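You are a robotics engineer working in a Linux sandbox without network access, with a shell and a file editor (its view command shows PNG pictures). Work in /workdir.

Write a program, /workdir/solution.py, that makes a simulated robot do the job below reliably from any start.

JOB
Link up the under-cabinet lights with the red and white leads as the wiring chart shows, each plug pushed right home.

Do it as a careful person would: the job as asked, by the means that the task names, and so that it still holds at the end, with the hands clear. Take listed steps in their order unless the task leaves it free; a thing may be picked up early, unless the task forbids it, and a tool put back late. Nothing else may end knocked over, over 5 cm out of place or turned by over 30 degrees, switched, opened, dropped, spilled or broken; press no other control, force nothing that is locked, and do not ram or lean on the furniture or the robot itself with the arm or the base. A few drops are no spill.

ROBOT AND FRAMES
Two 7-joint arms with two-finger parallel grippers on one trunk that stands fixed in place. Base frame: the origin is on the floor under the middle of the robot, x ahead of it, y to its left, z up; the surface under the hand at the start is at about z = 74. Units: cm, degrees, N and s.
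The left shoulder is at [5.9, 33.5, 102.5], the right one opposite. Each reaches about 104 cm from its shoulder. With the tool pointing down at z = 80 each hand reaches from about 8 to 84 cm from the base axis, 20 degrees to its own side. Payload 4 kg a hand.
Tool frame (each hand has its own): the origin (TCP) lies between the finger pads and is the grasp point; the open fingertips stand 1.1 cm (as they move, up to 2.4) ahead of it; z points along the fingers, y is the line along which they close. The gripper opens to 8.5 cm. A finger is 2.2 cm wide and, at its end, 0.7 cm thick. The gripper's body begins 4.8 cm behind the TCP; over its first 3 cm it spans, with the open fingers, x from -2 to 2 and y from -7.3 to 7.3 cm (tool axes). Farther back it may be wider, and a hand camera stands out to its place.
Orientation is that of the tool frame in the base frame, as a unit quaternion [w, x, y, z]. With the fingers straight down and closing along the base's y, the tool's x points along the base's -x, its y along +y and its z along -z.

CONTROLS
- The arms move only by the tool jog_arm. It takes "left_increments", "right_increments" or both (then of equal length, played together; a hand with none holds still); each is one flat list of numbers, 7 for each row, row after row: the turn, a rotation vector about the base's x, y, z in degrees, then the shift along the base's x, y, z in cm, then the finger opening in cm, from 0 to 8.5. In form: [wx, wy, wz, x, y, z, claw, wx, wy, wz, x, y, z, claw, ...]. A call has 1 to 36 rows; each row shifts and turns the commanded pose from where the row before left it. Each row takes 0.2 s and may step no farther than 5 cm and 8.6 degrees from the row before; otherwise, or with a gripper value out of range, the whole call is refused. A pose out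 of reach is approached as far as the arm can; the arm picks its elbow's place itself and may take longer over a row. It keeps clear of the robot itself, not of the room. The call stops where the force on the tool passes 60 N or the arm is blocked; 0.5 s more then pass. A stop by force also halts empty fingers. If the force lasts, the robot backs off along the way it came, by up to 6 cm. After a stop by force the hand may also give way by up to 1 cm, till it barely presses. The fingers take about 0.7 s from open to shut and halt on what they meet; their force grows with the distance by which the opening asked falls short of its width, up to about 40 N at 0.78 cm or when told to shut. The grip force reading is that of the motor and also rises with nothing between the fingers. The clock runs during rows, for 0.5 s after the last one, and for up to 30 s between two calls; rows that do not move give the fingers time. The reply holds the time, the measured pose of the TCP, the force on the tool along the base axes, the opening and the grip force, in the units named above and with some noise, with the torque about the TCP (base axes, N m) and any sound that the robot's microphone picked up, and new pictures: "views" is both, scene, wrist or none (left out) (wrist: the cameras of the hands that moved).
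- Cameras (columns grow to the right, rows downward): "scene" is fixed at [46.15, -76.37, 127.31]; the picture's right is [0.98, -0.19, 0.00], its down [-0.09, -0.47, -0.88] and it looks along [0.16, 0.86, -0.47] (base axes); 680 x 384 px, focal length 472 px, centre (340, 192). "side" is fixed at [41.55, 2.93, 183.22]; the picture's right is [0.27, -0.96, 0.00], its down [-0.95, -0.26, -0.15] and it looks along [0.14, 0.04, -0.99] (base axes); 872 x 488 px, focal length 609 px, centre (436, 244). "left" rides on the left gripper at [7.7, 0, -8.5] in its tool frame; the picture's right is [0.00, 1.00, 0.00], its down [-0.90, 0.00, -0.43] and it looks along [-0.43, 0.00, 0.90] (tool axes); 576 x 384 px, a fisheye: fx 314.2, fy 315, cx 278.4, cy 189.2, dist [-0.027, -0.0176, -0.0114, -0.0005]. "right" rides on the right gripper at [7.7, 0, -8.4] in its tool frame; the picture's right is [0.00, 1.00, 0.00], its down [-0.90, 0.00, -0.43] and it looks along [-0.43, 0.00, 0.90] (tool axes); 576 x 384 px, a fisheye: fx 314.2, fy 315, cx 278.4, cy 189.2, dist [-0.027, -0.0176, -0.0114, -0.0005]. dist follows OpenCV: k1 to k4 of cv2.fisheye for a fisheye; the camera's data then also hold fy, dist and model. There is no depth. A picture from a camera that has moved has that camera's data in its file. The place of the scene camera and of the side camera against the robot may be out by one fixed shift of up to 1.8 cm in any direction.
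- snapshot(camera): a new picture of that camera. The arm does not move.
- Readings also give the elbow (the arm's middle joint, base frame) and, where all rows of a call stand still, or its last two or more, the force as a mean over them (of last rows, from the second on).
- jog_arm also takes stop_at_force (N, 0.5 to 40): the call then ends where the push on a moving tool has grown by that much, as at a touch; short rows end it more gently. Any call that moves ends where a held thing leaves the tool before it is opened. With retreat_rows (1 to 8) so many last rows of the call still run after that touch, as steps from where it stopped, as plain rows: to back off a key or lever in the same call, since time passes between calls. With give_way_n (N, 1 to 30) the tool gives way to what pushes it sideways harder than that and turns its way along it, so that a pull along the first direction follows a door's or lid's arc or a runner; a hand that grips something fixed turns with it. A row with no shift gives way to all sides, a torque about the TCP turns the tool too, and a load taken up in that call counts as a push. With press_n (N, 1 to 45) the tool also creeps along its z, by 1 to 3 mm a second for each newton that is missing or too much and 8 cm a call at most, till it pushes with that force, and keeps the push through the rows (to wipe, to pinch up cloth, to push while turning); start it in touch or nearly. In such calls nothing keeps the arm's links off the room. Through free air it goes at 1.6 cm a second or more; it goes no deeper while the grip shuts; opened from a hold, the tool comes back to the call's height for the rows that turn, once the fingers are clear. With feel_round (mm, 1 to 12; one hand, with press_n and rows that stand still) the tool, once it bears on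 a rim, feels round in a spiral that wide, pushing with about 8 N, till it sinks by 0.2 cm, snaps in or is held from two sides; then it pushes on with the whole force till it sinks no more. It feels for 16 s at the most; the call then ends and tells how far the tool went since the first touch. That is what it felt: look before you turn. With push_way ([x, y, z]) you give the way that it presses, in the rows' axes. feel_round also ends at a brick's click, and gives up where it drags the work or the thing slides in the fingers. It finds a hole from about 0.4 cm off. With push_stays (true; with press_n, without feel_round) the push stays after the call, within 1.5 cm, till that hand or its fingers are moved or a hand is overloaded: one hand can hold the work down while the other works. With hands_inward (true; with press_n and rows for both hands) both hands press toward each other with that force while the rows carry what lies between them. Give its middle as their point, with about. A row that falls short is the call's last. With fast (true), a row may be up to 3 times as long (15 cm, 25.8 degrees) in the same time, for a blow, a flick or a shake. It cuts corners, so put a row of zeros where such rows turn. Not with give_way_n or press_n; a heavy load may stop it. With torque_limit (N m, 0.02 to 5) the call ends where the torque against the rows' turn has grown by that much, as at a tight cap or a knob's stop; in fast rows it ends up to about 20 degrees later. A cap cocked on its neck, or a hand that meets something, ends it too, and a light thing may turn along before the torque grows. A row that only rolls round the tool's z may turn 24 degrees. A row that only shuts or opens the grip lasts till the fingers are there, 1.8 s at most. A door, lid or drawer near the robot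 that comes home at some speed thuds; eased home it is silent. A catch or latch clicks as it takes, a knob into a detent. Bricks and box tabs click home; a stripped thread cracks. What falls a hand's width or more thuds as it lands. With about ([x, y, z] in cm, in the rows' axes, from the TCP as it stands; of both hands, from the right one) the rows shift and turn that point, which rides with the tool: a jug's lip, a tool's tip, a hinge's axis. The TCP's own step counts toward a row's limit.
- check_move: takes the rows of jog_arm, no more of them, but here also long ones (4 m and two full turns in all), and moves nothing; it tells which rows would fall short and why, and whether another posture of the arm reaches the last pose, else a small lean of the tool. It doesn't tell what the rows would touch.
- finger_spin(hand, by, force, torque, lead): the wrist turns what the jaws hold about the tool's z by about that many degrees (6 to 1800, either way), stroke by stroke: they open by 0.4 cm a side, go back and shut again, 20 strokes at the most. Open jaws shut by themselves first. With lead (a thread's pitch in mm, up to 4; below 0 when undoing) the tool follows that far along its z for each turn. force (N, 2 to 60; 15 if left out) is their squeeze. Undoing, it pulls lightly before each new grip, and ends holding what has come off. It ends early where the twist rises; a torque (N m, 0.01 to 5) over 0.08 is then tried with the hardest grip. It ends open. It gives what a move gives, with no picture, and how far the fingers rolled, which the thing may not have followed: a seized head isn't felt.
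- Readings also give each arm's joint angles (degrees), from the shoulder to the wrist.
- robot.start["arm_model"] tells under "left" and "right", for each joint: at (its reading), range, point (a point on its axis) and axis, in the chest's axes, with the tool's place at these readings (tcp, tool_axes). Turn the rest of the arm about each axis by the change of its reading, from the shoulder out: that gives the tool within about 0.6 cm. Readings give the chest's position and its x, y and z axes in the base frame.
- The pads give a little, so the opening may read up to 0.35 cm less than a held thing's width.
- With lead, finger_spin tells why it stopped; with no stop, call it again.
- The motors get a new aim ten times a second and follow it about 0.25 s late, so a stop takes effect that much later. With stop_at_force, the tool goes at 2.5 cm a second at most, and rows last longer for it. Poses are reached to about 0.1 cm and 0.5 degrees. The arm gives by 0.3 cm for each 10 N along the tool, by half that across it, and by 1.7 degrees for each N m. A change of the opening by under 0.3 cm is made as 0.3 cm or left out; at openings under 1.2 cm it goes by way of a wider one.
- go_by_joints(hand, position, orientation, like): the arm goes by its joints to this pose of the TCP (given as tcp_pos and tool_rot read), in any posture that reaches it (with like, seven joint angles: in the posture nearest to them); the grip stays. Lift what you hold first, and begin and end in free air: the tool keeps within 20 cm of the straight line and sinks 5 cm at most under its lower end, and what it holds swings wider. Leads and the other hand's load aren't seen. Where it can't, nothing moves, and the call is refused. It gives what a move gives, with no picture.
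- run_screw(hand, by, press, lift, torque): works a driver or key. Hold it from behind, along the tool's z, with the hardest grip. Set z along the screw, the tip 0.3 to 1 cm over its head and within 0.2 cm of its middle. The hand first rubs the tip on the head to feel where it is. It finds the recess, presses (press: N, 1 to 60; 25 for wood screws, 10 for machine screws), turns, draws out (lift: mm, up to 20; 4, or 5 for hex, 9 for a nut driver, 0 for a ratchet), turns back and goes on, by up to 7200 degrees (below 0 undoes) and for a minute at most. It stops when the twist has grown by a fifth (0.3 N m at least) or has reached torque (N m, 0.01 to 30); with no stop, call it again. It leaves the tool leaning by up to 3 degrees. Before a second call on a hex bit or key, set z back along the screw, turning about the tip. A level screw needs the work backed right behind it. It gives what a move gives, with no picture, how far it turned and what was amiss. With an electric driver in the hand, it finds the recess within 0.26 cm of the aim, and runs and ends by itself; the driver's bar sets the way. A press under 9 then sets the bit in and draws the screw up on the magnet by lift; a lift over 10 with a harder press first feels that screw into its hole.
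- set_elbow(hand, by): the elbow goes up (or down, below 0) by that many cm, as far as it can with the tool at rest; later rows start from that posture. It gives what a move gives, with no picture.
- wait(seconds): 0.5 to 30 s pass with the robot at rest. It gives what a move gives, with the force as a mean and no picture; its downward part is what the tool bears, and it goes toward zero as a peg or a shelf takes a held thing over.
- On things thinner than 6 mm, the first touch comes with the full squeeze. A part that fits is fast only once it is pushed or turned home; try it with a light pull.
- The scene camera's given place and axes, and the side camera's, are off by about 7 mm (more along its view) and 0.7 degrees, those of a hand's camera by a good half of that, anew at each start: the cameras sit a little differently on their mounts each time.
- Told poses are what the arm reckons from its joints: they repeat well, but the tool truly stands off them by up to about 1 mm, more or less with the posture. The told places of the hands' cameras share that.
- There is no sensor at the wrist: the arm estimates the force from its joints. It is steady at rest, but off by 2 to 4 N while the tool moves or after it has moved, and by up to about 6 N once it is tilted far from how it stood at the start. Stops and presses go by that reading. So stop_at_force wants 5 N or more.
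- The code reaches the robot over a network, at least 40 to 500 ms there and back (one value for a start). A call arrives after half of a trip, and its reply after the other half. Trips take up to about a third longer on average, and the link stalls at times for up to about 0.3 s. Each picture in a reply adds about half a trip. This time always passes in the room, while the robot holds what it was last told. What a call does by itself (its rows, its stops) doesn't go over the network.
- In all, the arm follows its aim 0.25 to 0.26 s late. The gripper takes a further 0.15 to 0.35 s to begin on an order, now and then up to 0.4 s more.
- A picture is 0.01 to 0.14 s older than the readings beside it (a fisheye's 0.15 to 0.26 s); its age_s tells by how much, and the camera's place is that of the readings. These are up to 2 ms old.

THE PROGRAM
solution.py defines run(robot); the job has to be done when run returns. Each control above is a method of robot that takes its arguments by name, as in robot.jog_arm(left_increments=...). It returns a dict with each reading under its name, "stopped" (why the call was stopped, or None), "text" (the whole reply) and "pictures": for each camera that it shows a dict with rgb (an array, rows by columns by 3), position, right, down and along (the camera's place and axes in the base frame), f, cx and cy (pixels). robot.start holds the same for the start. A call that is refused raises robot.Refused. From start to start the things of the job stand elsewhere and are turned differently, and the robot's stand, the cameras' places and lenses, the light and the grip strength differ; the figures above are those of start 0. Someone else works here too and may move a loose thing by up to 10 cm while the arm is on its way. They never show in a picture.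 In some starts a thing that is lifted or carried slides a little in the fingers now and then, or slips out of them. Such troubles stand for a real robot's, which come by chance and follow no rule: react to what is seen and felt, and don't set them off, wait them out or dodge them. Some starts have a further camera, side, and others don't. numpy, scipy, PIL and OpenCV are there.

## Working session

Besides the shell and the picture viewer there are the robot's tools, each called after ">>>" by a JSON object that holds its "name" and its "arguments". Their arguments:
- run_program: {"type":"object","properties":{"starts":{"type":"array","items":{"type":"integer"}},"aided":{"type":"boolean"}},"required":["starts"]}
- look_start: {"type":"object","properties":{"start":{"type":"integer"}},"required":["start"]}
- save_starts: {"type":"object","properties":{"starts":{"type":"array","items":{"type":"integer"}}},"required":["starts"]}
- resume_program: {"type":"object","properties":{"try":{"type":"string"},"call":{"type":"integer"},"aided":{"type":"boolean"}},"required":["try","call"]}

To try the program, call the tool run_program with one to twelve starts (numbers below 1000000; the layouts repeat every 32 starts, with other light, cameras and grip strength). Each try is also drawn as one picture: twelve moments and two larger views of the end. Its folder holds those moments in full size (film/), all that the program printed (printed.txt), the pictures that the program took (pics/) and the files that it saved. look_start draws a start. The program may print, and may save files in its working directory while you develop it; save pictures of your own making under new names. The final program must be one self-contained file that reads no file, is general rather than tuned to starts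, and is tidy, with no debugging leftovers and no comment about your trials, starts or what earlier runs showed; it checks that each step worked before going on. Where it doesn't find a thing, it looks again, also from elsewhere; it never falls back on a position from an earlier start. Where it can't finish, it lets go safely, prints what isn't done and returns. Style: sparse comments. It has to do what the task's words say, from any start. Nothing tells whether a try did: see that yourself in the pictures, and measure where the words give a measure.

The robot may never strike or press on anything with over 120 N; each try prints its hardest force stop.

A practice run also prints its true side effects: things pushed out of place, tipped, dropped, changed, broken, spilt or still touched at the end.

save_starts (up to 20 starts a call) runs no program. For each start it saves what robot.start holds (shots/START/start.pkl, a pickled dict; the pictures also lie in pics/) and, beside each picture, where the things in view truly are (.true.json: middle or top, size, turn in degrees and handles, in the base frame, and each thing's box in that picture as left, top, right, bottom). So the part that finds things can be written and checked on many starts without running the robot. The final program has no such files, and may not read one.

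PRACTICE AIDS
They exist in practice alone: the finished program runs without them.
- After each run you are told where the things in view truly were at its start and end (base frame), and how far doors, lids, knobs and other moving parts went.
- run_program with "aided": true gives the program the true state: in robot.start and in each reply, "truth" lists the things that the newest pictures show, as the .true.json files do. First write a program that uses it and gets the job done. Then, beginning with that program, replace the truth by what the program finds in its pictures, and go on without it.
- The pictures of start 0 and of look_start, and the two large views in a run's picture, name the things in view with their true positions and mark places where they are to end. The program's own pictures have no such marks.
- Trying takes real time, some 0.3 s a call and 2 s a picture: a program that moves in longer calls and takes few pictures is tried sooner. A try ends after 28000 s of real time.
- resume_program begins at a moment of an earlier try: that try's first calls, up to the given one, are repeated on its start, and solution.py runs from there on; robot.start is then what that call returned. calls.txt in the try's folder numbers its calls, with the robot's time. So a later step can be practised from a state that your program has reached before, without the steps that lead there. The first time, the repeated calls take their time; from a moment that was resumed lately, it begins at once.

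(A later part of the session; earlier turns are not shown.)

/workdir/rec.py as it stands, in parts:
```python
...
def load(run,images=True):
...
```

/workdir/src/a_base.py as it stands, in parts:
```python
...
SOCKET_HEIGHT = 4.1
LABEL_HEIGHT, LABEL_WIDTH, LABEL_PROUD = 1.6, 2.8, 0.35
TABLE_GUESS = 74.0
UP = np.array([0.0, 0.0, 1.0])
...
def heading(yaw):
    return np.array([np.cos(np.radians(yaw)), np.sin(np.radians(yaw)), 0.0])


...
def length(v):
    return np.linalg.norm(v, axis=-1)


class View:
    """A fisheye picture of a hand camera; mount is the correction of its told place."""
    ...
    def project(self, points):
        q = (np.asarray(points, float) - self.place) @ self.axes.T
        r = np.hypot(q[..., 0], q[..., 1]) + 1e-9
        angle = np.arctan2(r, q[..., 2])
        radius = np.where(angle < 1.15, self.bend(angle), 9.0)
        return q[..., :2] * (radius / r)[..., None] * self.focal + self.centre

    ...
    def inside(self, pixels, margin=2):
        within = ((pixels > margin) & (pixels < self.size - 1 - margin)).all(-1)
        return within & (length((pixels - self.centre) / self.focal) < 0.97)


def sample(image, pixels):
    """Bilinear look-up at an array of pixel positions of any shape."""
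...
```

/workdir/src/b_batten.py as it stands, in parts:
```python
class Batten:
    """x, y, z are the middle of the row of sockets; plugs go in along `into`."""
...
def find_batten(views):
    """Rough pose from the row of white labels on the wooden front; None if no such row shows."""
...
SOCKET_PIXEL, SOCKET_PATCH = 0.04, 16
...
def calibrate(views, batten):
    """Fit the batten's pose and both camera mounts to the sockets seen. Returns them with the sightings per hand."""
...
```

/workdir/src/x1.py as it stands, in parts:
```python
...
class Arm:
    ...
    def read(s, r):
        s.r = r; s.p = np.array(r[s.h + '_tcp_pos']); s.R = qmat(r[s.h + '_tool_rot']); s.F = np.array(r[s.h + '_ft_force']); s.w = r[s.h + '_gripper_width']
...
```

View /workdir/v/b.png

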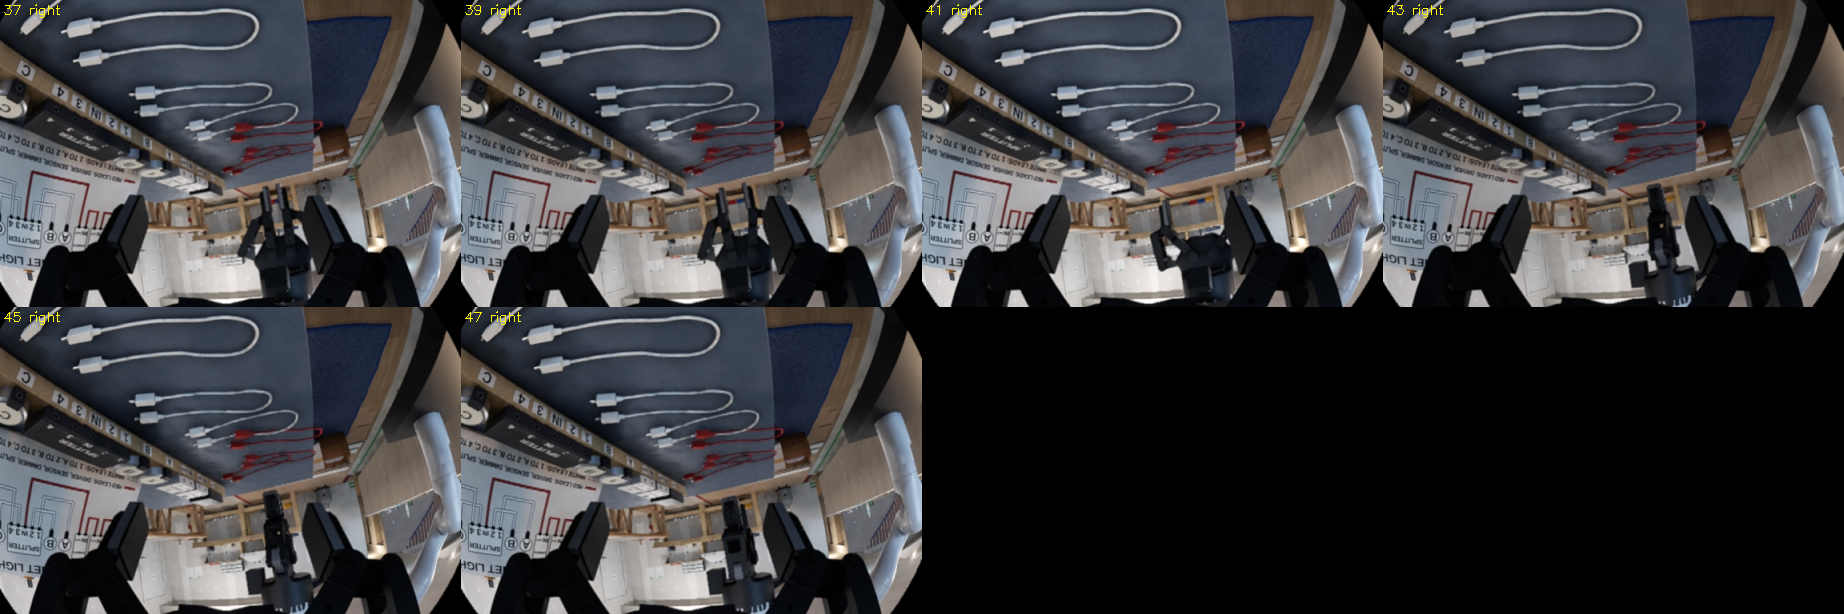

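View /workdir/v/a.png

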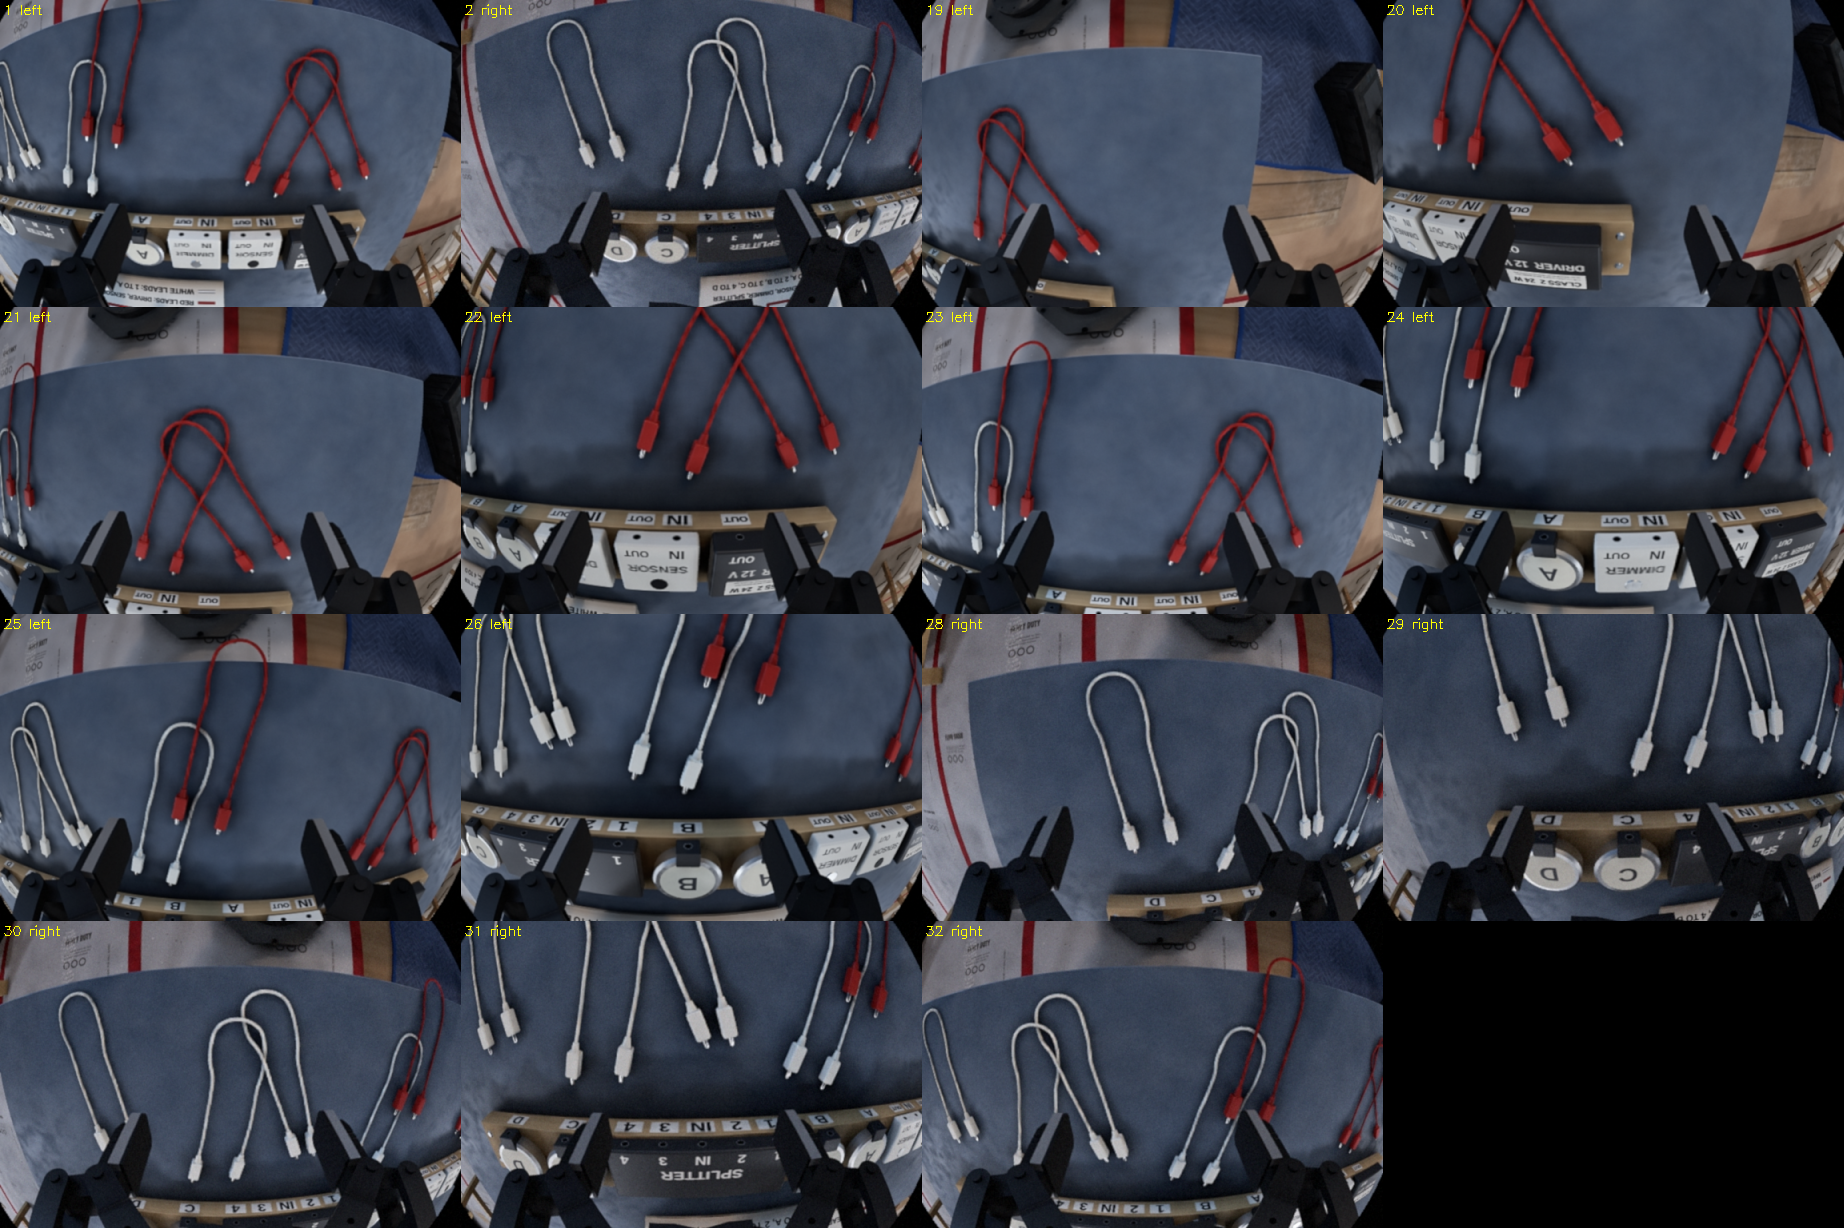

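```bash
cd /workdir && ls && wc -l src/*
```

```text
base0.py
cal0.py
cal1.py
cam.py
mont.py
pics
pm.py
rec.py
runs
shots
solution.py
src
start0
t.py
v
  100 src/a_base.py
  111 src/b_batten.py
   32 src/x1.py
   30 src/x2.py
   27 src/z_dev.py
  300 total
```

```bash
cd /workdir && cat src/a_base.py src/b_batten.py
```

```text
"""Wire up the under-cabinet lights: find the batten and the leads with the hand cameras, then plug in each lead."""
import itertools

import cv2
import numpy as np
from scipy import ndimage
from scipy.optimize import least_squares, linear_sum_assignment
from scipy.spatial.transform import Rotation

# Sockets from left to right, with their distance along the batten from its middle (cm).
SOCKETS = {
    'driver OUT': 33.95, 'sensor IN': 28.25, 'sensor OUT': 24.65, 'dimmer IN': 19.45, 'dimmer OUT': 15.85,
    'light A': 9.25, 'light B': 1.25, 'splitter 1': -5.15, 'splitter 2': -8.75, 'splitter IN': -12.35,
    'splitter 3': -15.95, 'splitter 4': -19.55, 'light C': -25.95, 'light D': -33.95,
}
SOCKET_HEIGHT = 4.1
LABEL_HEIGHT, LABEL_WIDTH, LABEL_PROUD = 1.6, 2.8, 0.35
TABLE_GUESS = 74.0

UP = np.array([0.0, 0.0, 1.0])
DOWN = np.diag([-1.0, 1.0, -1.0])
SIDE = {'left': 1, 'right': -1}


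def turn(axis, degrees):
    return Rotation.from_euler(axis, degrees, degrees=True).as_matrix()


def tool(yaw, tilt=0.0, roll=0.0):
    """Fingers down, leaning forward by tilt, with the camera behind them as seen along yaw."""
    return turn('z', yaw) @ turn('x', roll) @ turn('y', -tilt) @ DOWN


def heading(yaw):
    return np.array([np.cos(np.radians(yaw)), np.sin(np.radians(yaw)), 0.0])


def wrap(degrees):
    return (degrees + 180.0) % 360.0 - 180.0


def length(v):
    return np.linalg.norm(v, axis=-1)


class View:
    """A fisheye picture of a hand camera; mount is the correction of its told place."""

    def __init__(self, picture, hand, mount):
        self.rgb = np.ascontiguousarray(picture['rgb'])
        self.hand = hand
        self.size = np.array(self.rgb.shape[1::-1])
        self.focal = np.array([picture['f'], picture.get('fy', picture['f'])])
        self.centre = np.array([picture['cx'], picture['cy']])
        self.dist = np.array(picture.get('dist', np.zeros(4)))
        u, _, v = np.linalg.svd(np.array([picture['right'], picture['down'], picture['along']], float))
        self.told = np.array(picture['position'], float), u @ v
        self.remount(mount)

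    def remount(self, mount):
        place, axes = self.told
        self.axes = Rotation.from_rotvec(mount[:3]).as_matrix() @ axes
        self.place = place + mount[3:] @ axes

    def bend(self, angle):
        a2, k = angle * angle, self.dist
        return angle * (1 + a2 * (k[0] + a2 * (k[1] + a2 * (k[2] + a2 * k[3]))))

    def project(self, points):
        q = (np.asarray(points, float) - self.place) @ self.axes.T
        r = np.hypot(q[..., 0], q[..., 1]) + 1e-9
        angle = np.arctan2(r, q[..., 2])
        radius = np.where(angle < 1.15, self.bend(angle), 9.0)
        return q[..., :2] * (radius / r)[..., None] * self.focal + self.centre

    def ray(self, pixels):
        a = (np.asarray(pixels, float) - self.centre) / self.focal
        r = length(a) + 1e-9
        angles = np.linspace(0, 1.25, 1000)
        angle = np.interp(r, self.bend(angles), angles)
        return np.concatenate([a * (np.sin(angle) / r)[..., None], np.cos(angle)[..., None]], -1) @ self.axes

    def inside(self, pixels, margin=2):
        within = ((pixels > margin) & (pixels < self.size - 1 - margin)).all(-1)
        return within & (length((pixels - self.centre) / self.focal) < 0.97)


def sample(image, pixels):
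    """Bilinear look-up at an array of pixel positions of any shape."""
    flat = np.asarray(pixels, np.float32).reshape(-1, 2)
    count = len(flat)
    flat = np.concatenate([flat, np.zeros((-count % 512 or 512, 2), np.float32)]).reshape(-1, 512, 2)
    values = cv2.remap(image, flat, None, cv2.INTER_LINEAR, borderMode=cv2.BORDER_CONSTANT)
    return values.reshape((-1,) + image.shape[2:])[:count].reshape(np.shape(pixels)[:-1] + image.shape[2:])


def peak(before, at, after):
    return 0.5 * (before - after) / min(before - 2 * at + after, -1e-9)


class Batten:
    """x, y, z are the middle of the row of sockets; plugs go in along `into`."""

    def __init__(self, x, y, z, yaw):
        self.middle, self.yaw = np.array([x, y, z]), yaw
        self.into, self.along = heading(yaw), heading(yaw + 90)
        self.table = z - SOCKET_HEIGHT

    def at(self, back, along, up=0.0):
        return self.middle - back * self.into + along * self.along + up * UP

    def socket(self, name):
        return self.at(0, SOCKETS[name])

    def gap(self, points):
        return (self.middle - points) @ self.into


def find_batten(views):
    """Rough pose from the row of white labels on the wooden front; None if no such row shows."""
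    step = 0.4
    xs, ys = np.arange(52, 92, step), np.arange(-70, 70, step)
    s = np.arange(-42, 42, step)
    labels = np.abs(s[:, None] - np.array(list(SOCKETS.values()))).min(1) < LABEL_WIDTH / 2
    pattern = np.where(labels, -1.0 / labels.sum(), 1.0 / (~labels).sum()).astype(np.float32)[None]
    even = np.full_like(pattern, 1.0 / len(s))
    looks = []
    for view in views:
        r, g, b = np.moveaxis(cv2.GaussianBlur(view.rgb.astype(np.float32), (0, 0), 0.8), -1, 0)
        warm = (np.minimum(r, 1.3 * g) + g - 2 * b) / (r + g + b + 30)
        looks.append(np.dstack([np.clip(warm, -0.1, 0.25), np.log(r + g + b + 30)]))
    best = (0.0, None)
    for yaw in np.arange(-20, 20.1, 0.8):
        grid = xs[:, None, None] * heading(yaw) + ys[None, :, None] * heading(yaw + 90)
        total = 0
        for view, look in zip(views, looks):
            front = view.project(grid + (TABLE_GUESS + LABEL_HEIGHT) * UP)
            floor = view.project(grid + TABLE_GUESS * UP - 1.5 * heading(yaw))
            seen = view.inside(front) & view.inside(floor)
            on, before = sample(look, front), sample(look, floor)
            rise = np.clip(on - before, 0, [0.25, 0.6]).astype(np.float32) * seen[..., None]
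            warm = np.ascontiguousarray(rise[..., 0] - 0.12 * seen)
            score = cv2.matchTemplate(warm.astype(np.float32), pattern, cv2.TM_CCORR)
            score += 0.2 * cv2.matchTemplate(np.ascontiguousarray(rise[..., 1]), even, cv2.TM_CCORR)
            total = total + cv2.blur(score, (3, 3))
        i, j = np.unravel_index(total.argmax(), total.shape)
        if total[i, j] > best[0]:
            x, y, _ = (xs[i] + LABEL_PROUD) * heading(yaw) + (ys[j] - s[0]) * heading(yaw + 90)
            best = (total[i, j], Batten(x, y, TABLE_GUESS + SOCKET_HEIGHT, yaw))
    return best[1]


SOCKET_PIXEL, SOCKET_PATCH = 0.04, 16


def socket_template(pale):
    g = np.arange(-SOCKET_PATCH, SOCKET_PATCH + 1) * SOCKET_PIXEL
    r = np.hypot(*np.meshgrid(g, g))
    edge = lambda d: np.clip(d / SOCKET_PIXEL + 0.5, 0, 1)
    image = edge(r - 0.31) if pale else 0.35 * edge(r - 0.29) + 0.65 * edge(np.minimum(r - 0.29, 0.39 - r))
    return cv2.GaussianBlur(image.astype(np.float32), (0, 0), 1.3)


def spot_socket(view, batten, name, window):
    """Pixel of the middle of an empty socket within window cm of where it is expected, or None."""
    point, right = batten.socket(name), -batten.along
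    pixel = view.project(point)
    scale = np.linalg.svd((view.project([point + 0.1 * right, point - 0.1 * UP]) - pixel) * 10)[1][1]
    if not view.inside(pixel, 15) or scale < 8:
        return None
    n = int(window / SOCKET_PIXEL) + SOCKET_PATCH
    g = np.arange(-n, n + 1) * SOCKET_PIXEL
    patch = sample(view.rgb, view.project(point + g[None, :, None] * right - g[:, None, None] * UP))
    pale = name.startswith(('sensor', 'dimmer'))
    score = cv2.matchTemplate(patch.astype(np.float32).mean(2), socket_template(pale), cv2.TM_CCOEFF_NORMED)
    i, j = np.unravel_index(score.argmax(), score.shape)
    if not (0 < i < len(score) - 1 and 0 < j < len(score) - 1) or score[i, j] < (0.9 if pale else 0.7):
        return None
    across = g[j + SOCKET_PATCH] + SOCKET_PIXEL * peak(*score[i, j - 1:j + 2])
    down = g[i + SOCKET_PATCH] + SOCKET_PIXEL * peak(*score[i - 1:i + 2, j])
    return view.project(point + across * right - down * UP)


def calibrate(views, batten):
    """Fit the batten's pose and both camera mounts to the sockets seen. Returns them with the sightings per hand."""
    x = np.r_[batten.middle, batten.yaw, np.zeros(12)]
    prior = np.r_[[0.01] * 3, [0.6] * 3]

    def unpack(x):
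        mounts = {'left': x[4:10], 'right': x[10:16]}
        for view in views:
            view.remount(mounts[view.hand])
        return Batten(*x[:4]), mounts

    def misses(x):
        guess = unpack(x)[0]
        return np.array([view.project(guess.socket(name)) - pixel for view, name, pixel in seen]).reshape(-1, 2)

    def residuals(x):
        return np.r_[misses(x).ravel(), 0.5 * x[4:10] / prior, 0.5 * x[10:16] / prior, (x[2] - batten.middle[2]) * 0.5]

    for window, loose in ((1.7, 8.0), (1.0, 2.0), (0.4, 0.7)):
        guess = unpack(x)[0]
        seen = [(view, name, spot_socket(view, guess, name, window)) for view in views for name in SOCKETS]
        seen = [s for s in seen if s[2] is not None]
        x = least_squares(residuals, x, loss='soft_l1', f_scale=loose, x_scale='jac').x
    good = length(misses(x)) < 2.0
    counts = {hand: sum(ok and s[0].hand == hand for ok, s in zip(good, seen)) for hand in SIDE}
    return *unpack(x), counts
```

```bash
cd /workdir && cat src/x1.py src/x2.py src/z_dev.py rec.py pm.py mont.py
```

```text
def qmat(q): return Rotation.from_quat([q[1], q[2], q[3], q[0]]).as_matrix()
class Arm:
    def __init__(s, robot, h):
        s.robot, s.h, s.claw, s.mount = robot, h, 8.5, np.zeros(6); s.read(robot.start); s.sync()
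    def read(s, r):
        s.r = r; s.p = np.array(r[s.h + '_tcp_pos']); s.R = qmat(r[s.h + '_tool_rot']); s.F = np.array(r[s.h + '_ft_force']); s.w = r[s.h + '_gripper_width']
    def sync(s): s.cp, s.cR = s.p.copy(), s.R.copy()
    def go(s, p=None, R=None, claw=None, look=False, step=3.5, hold=1, **k):
        p = s.cp if p is None else np.array(p, float); R = s.cR if R is None else R
        if claw is not None: s.claw = claw
        d = p - s.cp; w = Rotation.from_matrix(R @ s.cR.T).as_rotvec(degrees=True)
        n = int(max(1, np.ceil(length(d) / step), np.ceil(length(w) / 7)))
        rows = [[*(w / n), *(d / n), s.claw]] * n + [[0] * 6 + [s.claw]] * (max(hold, 4) if look and not k else hold)
        s.read(s.robot.jog_arm(**{s.h + '_increments': [float(v) for r in rows for v in r]}, views=look if isinstance(look, str) else 'wrist' if look else 'none', **k))
        s.cp, s.cR = p, R
        extra = [l for l in s.r['text'].split('\n') if not l.startswith(('left_', 'right_', 'chest', 'time', 'left joints', 'right joints'))]
        log(s.h, 'go', p, 'err', s.p - p, 'rerr', Rotation.from_matrix(s.R @ R.T).as_rotvec(degrees=True), 'F', s.F, 'w', s.w, s.r[s.h + '_grip_force'], extra, k or '')
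        if s.r['stopped'] or 'press_n' in k: s.sync()
        if look: return View(s.r['pictures'][s.h], s.h, s.mount)

def setup(robot):
    A = {h: Arm(robot, h) for h in SIDE}
    b = find_batten([A[h].go([55, 22 * SIDE[h], 96], tool(0), look=True) for h in SIDE])
    V = []
    for h, along in (('left', 20), ('right', -16)):
        for back, dy, up, yaw, tilt, roll in ((7, 0, 4, 0, 15, 0), (9, 0, 7, 35, 15, 0), (9, 0, 7, -20, 15, 0), (4, 0, 8, 0, -5, 0), (9, 0, 7, 0, 30, 0), (9, -3, 8, 0, 15, 20), (9, 3, 8, 0, 15, -20)):
            V.append(A[h].go(b.at(back, along + dy, up), tool(yaw, tilt, roll), look=True))
        A[h].go([50, 42 * SIDE[h], 95], tool(0))
    b, m, c = calibrate(V, b)
    log(b.middle, b.yaw, *m.values(), c)
    for h in SIDE: A[h].mount = m[h]
    return A, b
def run(robot):
    A, b = setup(robot)
    for h in SIDE:
        a = A[h]
        ys = [b.middle[1] + v for v in range(-42, 43, 7) if (b.middle[1] + v) * SIDE[h] >= 0]
        for y in sorted(ys, key=lambda y: -abs(y)):
            far = round((y - b.middle[1]) / 7) % 2
            cam, tilt = ((46, y, 100), -10) if not far else ((58, y, 96), -3)
            R = tool(0, tilt)
            a.go(np.array(cam) - R @ [7.7, 0, -8.5], R, look=True)
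        a.go([50, 45 * SIDE[h], 95], tool(0))
    if abs(b.middle[1] - 5.5) < 1 and robot.start['left_tcp_pos'][0] == 48.7:
        L, Rr = A['left'], A['right']
        L.go([52, 8, 90], tool(90, 0))
        R = tool(90, 55); Rr.go(np.array([52, -20, 92]) - R @ [7.7, 0, -8.5] + [0, 0, 0], R, look=True)
        for yaw in (90, 0, 45, 135):
            for claw in (1.3, 2.8, 8.5):
                L.go(R=tool(yaw), claw=claw, hold=4); Rr.go(look=True)
        Rr.go([50, -45, 95], tool(0)); L.go([55, 25, 90], tool(0))
        for tilt in (0, 12):
          for x in (54, 62, 70):
            for y in (-20, -10, 0, 10, 25, 40, 52):
                ok = []
                for yaw in (-75, -60, -45, -30, 0, 45, 90, 135, 180):
                    d = np.array([x, y, 77]) - L.cp; w = Rotation.from_matrix(tool(yaw / 2, tilt / 2) @ L.cR.T).as_rotvec(degrees=True)
                    w2 = Rotation.from_matrix(tool(yaw, tilt) @ tool(yaw / 2, tilt / 2).T).as_rotvec(degrees=True)
                    t = robot.check_move(left_increments=[float(v) for v in [*w, *(d / 2), 3, *w2, *(d / 2), 3]])
                    if 'every row' in t['text']: ok.append(yaw)
                log('reach', tilt, x, y, ok)
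        log({k: v for k, v in t.items()})


import pickle as _pk, time as _tm
class _Rec:
    """Development only: records every call."""
    def __init__(s, robot):
        s._r = robot; s.start = robot.start; s.Refused = robot.Refused; s._f = open('rec.pkl', 'wb'); s.n = 0
        s._put('start', {}, robot.start)
    def _put(s, name, k, r):
        if isinstance(r, dict):
            r = dict(r); r['pictures'] = {c: {a: b for a, b in p.items() if a != 'rgb'} for c, p in (r.get('pictures') or {}).items()}
        _pk.dump((s.n, name, k, r), s._f); s._f.flush()
    def __getattr__(s, name):
        def call(**k):
            s.n += 1
            try: r = getattr(s._r, name)(**k)
            except s.Refused as e:
                s._put(name, k, 'refused: %s' % e); raise
            s._put(name, k, r); return r
        return call
_log = open('log.txt', 'w'); _rec = None
def log(*a):
    print('[%s]' % (_rec.n if _rec else ''), *[np.round(x, 2).tolist() if isinstance(x, (np.ndarray, float, np.floating)) else x for x in a], file=_log, flush=True)
_run = run
def run(robot):
    global _rec
    _rec = _Rec(robot); _run(_rec)
import pickle,glob,cv2,os,json,numpy as np
def rundir(r): 
    if os.path.isdir(r): return r
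    g=sorted(glob.glob(f'runs/{r}')) or sorted(glob.glob(f'runs/{r}*')); return g[0]
def load(run,images=True):
    "dict call number -> (name,args,reply); pictures get 'file' (and rgb)"
    run=rundir(run);R={};f=open(run+'/rec.pkl','rb')
    files={}
    for p in sorted(glob.glob(run+'/pics/*.png'),key=lambda p:int(os.path.basename(p).split('_')[0])):
        files.setdefault(os.path.basename(p)[:-4].split('_')[1],[]).append(p)
    while 1:
        try:n,name,k,r=pickle.load(f)
        except EOFError:break
        if isinstance(r,dict):
            for c,p in r['pictures'].items():
                while files.get(c):
                    fn=files[c].pop(0)
                    if np.allclose(json.load(open(fn[:-4]+'.json'))['position'],p['position'],atol=0.011):
                        p['file']=fn
                        if images:p['rgb']=cv2.imread(fn)[...,::-1].copy()
                        break
        R[n]=(name,k,r)
    return R
"pm.py RUN COLS SCALE calls(n, a-b, n:cam)... [crop=x0,y0,x1,y1]"
import sys,rec,cv2
from mont import mont
R=rec.load(sys.argv[1],False);fs=[];ls=[];crop=None
for a in sys.argv[4:]:
    if a.startswith('crop='):crop=list(map(int,a[5:].split(',')));continue
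    n,_,c=a.partition(':')
    lo,_,hi=n.partition('-')
    for k in range(int(lo),int(hi or lo)+1):
        if k in R and isinstance(R[k][2],dict):
          for cam,p in R[k][2]['pictures'].items():
            if (cam==c if c else cam in('left','right')) and 'file' in p: fs.append(cv2.imread(p['file']));ls.append(f'{k} {cam}')
if crop:fs=[f[crop[1]:crop[3],crop[0]:crop[2]] for f in fs]
mont(fs,int(sys.argv[2]),'v/a.png',float(sys.argv[3]),ls)
import sys,cv2,numpy as np
def mont(files,cols,out,scale=1.0,labels=None):
    ims=[cv2.imread(f) if isinstance(f,str) else f for f in files]
    ims=[cv2.resize(i,None,fx=scale,fy=scale,interpolation=cv2.INTER_AREA if scale<1 else cv2.INTER_CUBIC) for i in ims]
    h=max(i.shape[0] for i in ims);w=max(i.shape[1] for i in ims)
    rows=(len(ims)+cols-1)//cols
    M=np.zeros((h*rows,w*cols,3),np.uint8)
    for k,i in enumerate(ims):
        i=i.copy()
        l=labels[k] if labels else (files[k] if isinstance(files[k],str) else str(k))
        cv2.putText(i,str(l)[-40:],(3,14),0,0.45,(0,255,255),1)
        M[k//cols*h:k//cols*h+i.shape[0],k%cols*w:k%cols*w+i.shape[1]]=i
    cv2.imwrite(out,M)
if __name__=='__main__':
    mont(sys.argv[4:],int(sys.argv[2]),sys.argv[1],float(sys.argv[3]))
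```

View /workdir/start0/pics/000_side.png

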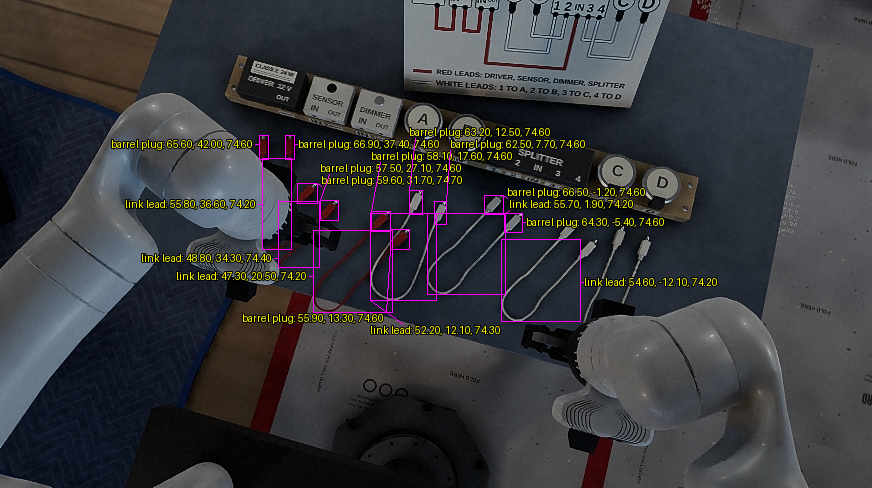

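```bash
cd /workdir && python pm.py 007_start3 3 0.9 1 2 19-22 && cp v/a.png v/b.png && python pm.py 007_start3 3 0.9 26-32
```

```text
(no output)
```

View /workdir/v/b.png

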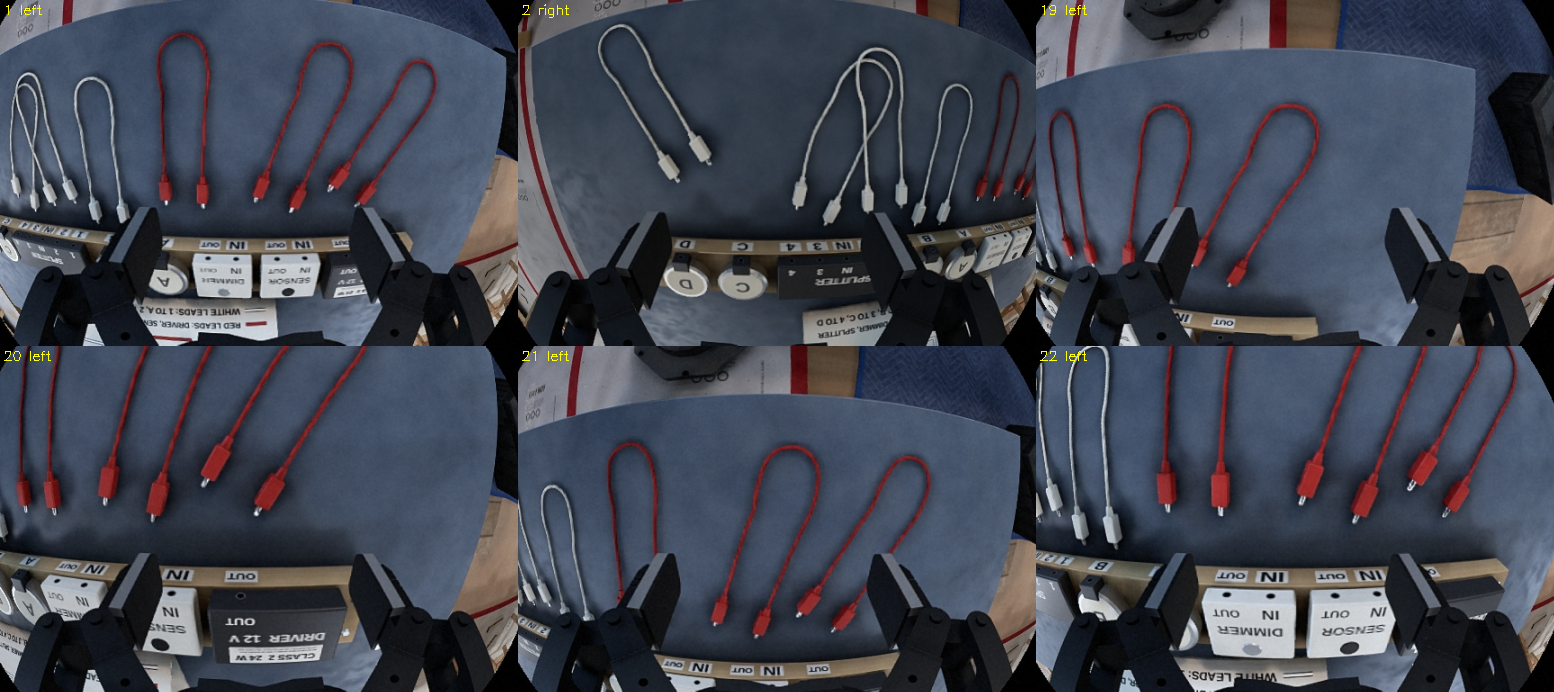

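View /workdir/v/a.png

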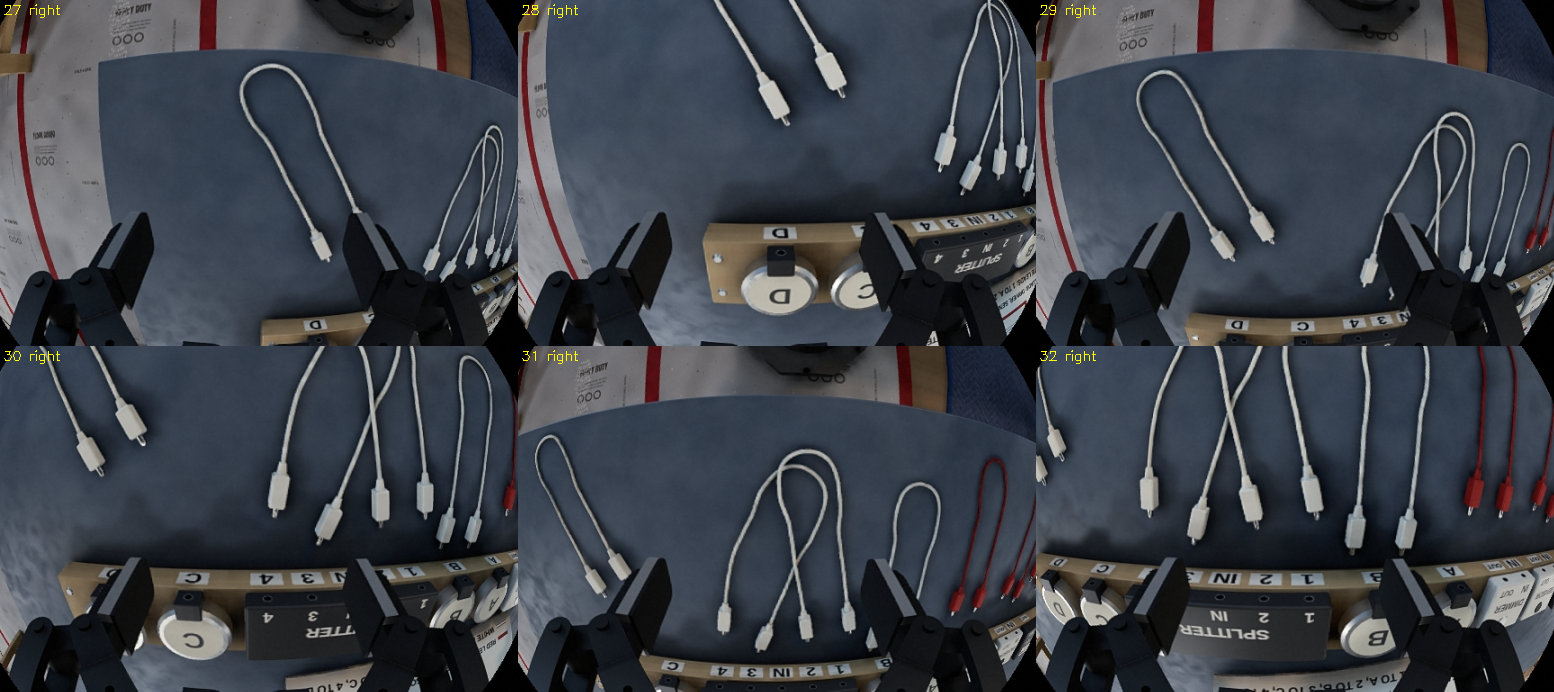

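```bash
cd /workdir && python - <<'E'
import re
s=open('src/b_batten.py').read()
old=s[s.index("    best = (0.0, None)"):s.index("SOCKET_PIXEL, SOCKET_PATCH =")]
new='''    found = []
    for yaw in np.arange(-20, 20.1, 0.8):
        grid = xs[:, None, None] * heading(yaw) + ys[None, :, None] * heading(yaw + 90)
        total = 0
        for view, look in zip(views, looks):
            front = view.project(grid + (TABLE_GUESS + LABEL_HEIGHT) * UP)
            floor = view.project(grid + TABLE_GUESS * UP - 1.5 * heading(yaw))
            seen = view.inside(front) & view.inside(floor)
            on, before = sample(look, front), sample(look, floor)
            rise = np.clip(on - before, 0, [0.25, 0.6]).astype(np.float32) * seen[..., None]
            warm = np.ascontiguousarray(rise[..., 0] - 0.12 * seen)
            score = cv2.matchTemplate(warm.astype(np.float32), pattern, cv2.TM_CCORR)
            score += 0.2 * cv2.matchTemplate(np.ascontiguousarray(rise[..., 1]), even, cv2.TM_CCORR)
            total = total + cv2.blur(score, (3, 3))
        for i, j in np.argwhere((total == ndimage.maximum_filter(total, 9)) & (total > 0.4 * total.max())):
            x, y, _ = (xs[i] + LABEL_PROUD) * heading(yaw) + (ys[j] - s[0]) * heading(yaw + 90)
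            found.append((total[i, j], Batten(x, y, TABLE_GUESS + SOCKET_HEIGHT, yaw)))
    guesses = []
    for _, guess in sorted(found, key=lambda f: -f[0]):
        if all(length(guess.middle - other.middle) > 2 for other in guesses):
            guesses.append(guess)
    return guesses[:6]


'''
s=s.replace(old,new).replace('def find_batten(views):\n    """Rough pose from the row of white labels on the wooden front; None if no such row shows."""','def guess_batten(views):\n    """Rough poses, likeliest first, from the row of white labels on the wooden front."""')
open('src/b_batten.py','w').write(s)
E
cat > t.py <<'E'
import rec,time,pickle
exec(open('src/a_base.py').read()+open('src/b_batten.py').read())
cal={}
for st in (0,3,7,10,12,14,20,22,26,31):
    R=rec.load(f'007_start{st}')
    def V(n):
        h,p=next(iter(R[n][2]['pictures'].items()));return View(p,h,np.zeros(6))
    t=time.time()
    G=guess_batten([V(1),V(2)])
    vs=[V(n) for n in (*range(3,10),*range(11,18))]
    out=[]
    for g in G[:6]:
        b,m,c=calibrate(vs,g); out.append((np.round(g.middle[:2],1).tolist(),round(g.yaw,1),list(map(int,c.values()))))
        if min(c.values())>=18: cal[st]=(np.r_[b.middle,b.yaw],m);break
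    print(st,out,np.round(b.middle,2),round(time.time()-t,1))
pickle.dump(cal,open('v/cal007.pkl','wb'))
E
python t.py
```

```text
0 [([72.8, 5.0], np.float64(-0.8), [32, 33])] [72.73  5.52 78.09] 1.9
3 [([72.3, 0.4], np.float64(0.0), [27, 34])] [72.6   0.52 78.09] 1.9
7 [([72.3, -5.0], np.float64(-0.8), [31, 31])] [72.61 -4.54 78.05] 2.0
10 [([72.3, 0.4], np.float64(0.0), [29, 33])] [72.53  0.59 78.07] 2.0
12 [([73.2, 0.6], np.float64(-0.8), [30, 35])] [72.64  0.41 78.09] 2.0
14 [([73.1, 0.8], np.float64(0.0), [33, 31])] [72.75  0.6  78.09] 1.9
20 [([72.9, 8.6], np.float64(-0.8), [7, 13]), ([72.8, 1.0], np.float64(-0.8), [29, 33])] [72.57  0.67 78.1 ] 2.3
22 [([72.7, 10.8], np.float64(0.0), [28, 35])] [72.67 10.61 78.1 ] 2.0
26 [([72.7, 0.8], np.float64(0.0), [32, 30])] [72.69  0.7  78.11] 2.0
31 [([72.7, 0.4], np.float64(0.0), [29, 36])] [72.56  0.56 78.09] 1.9
```

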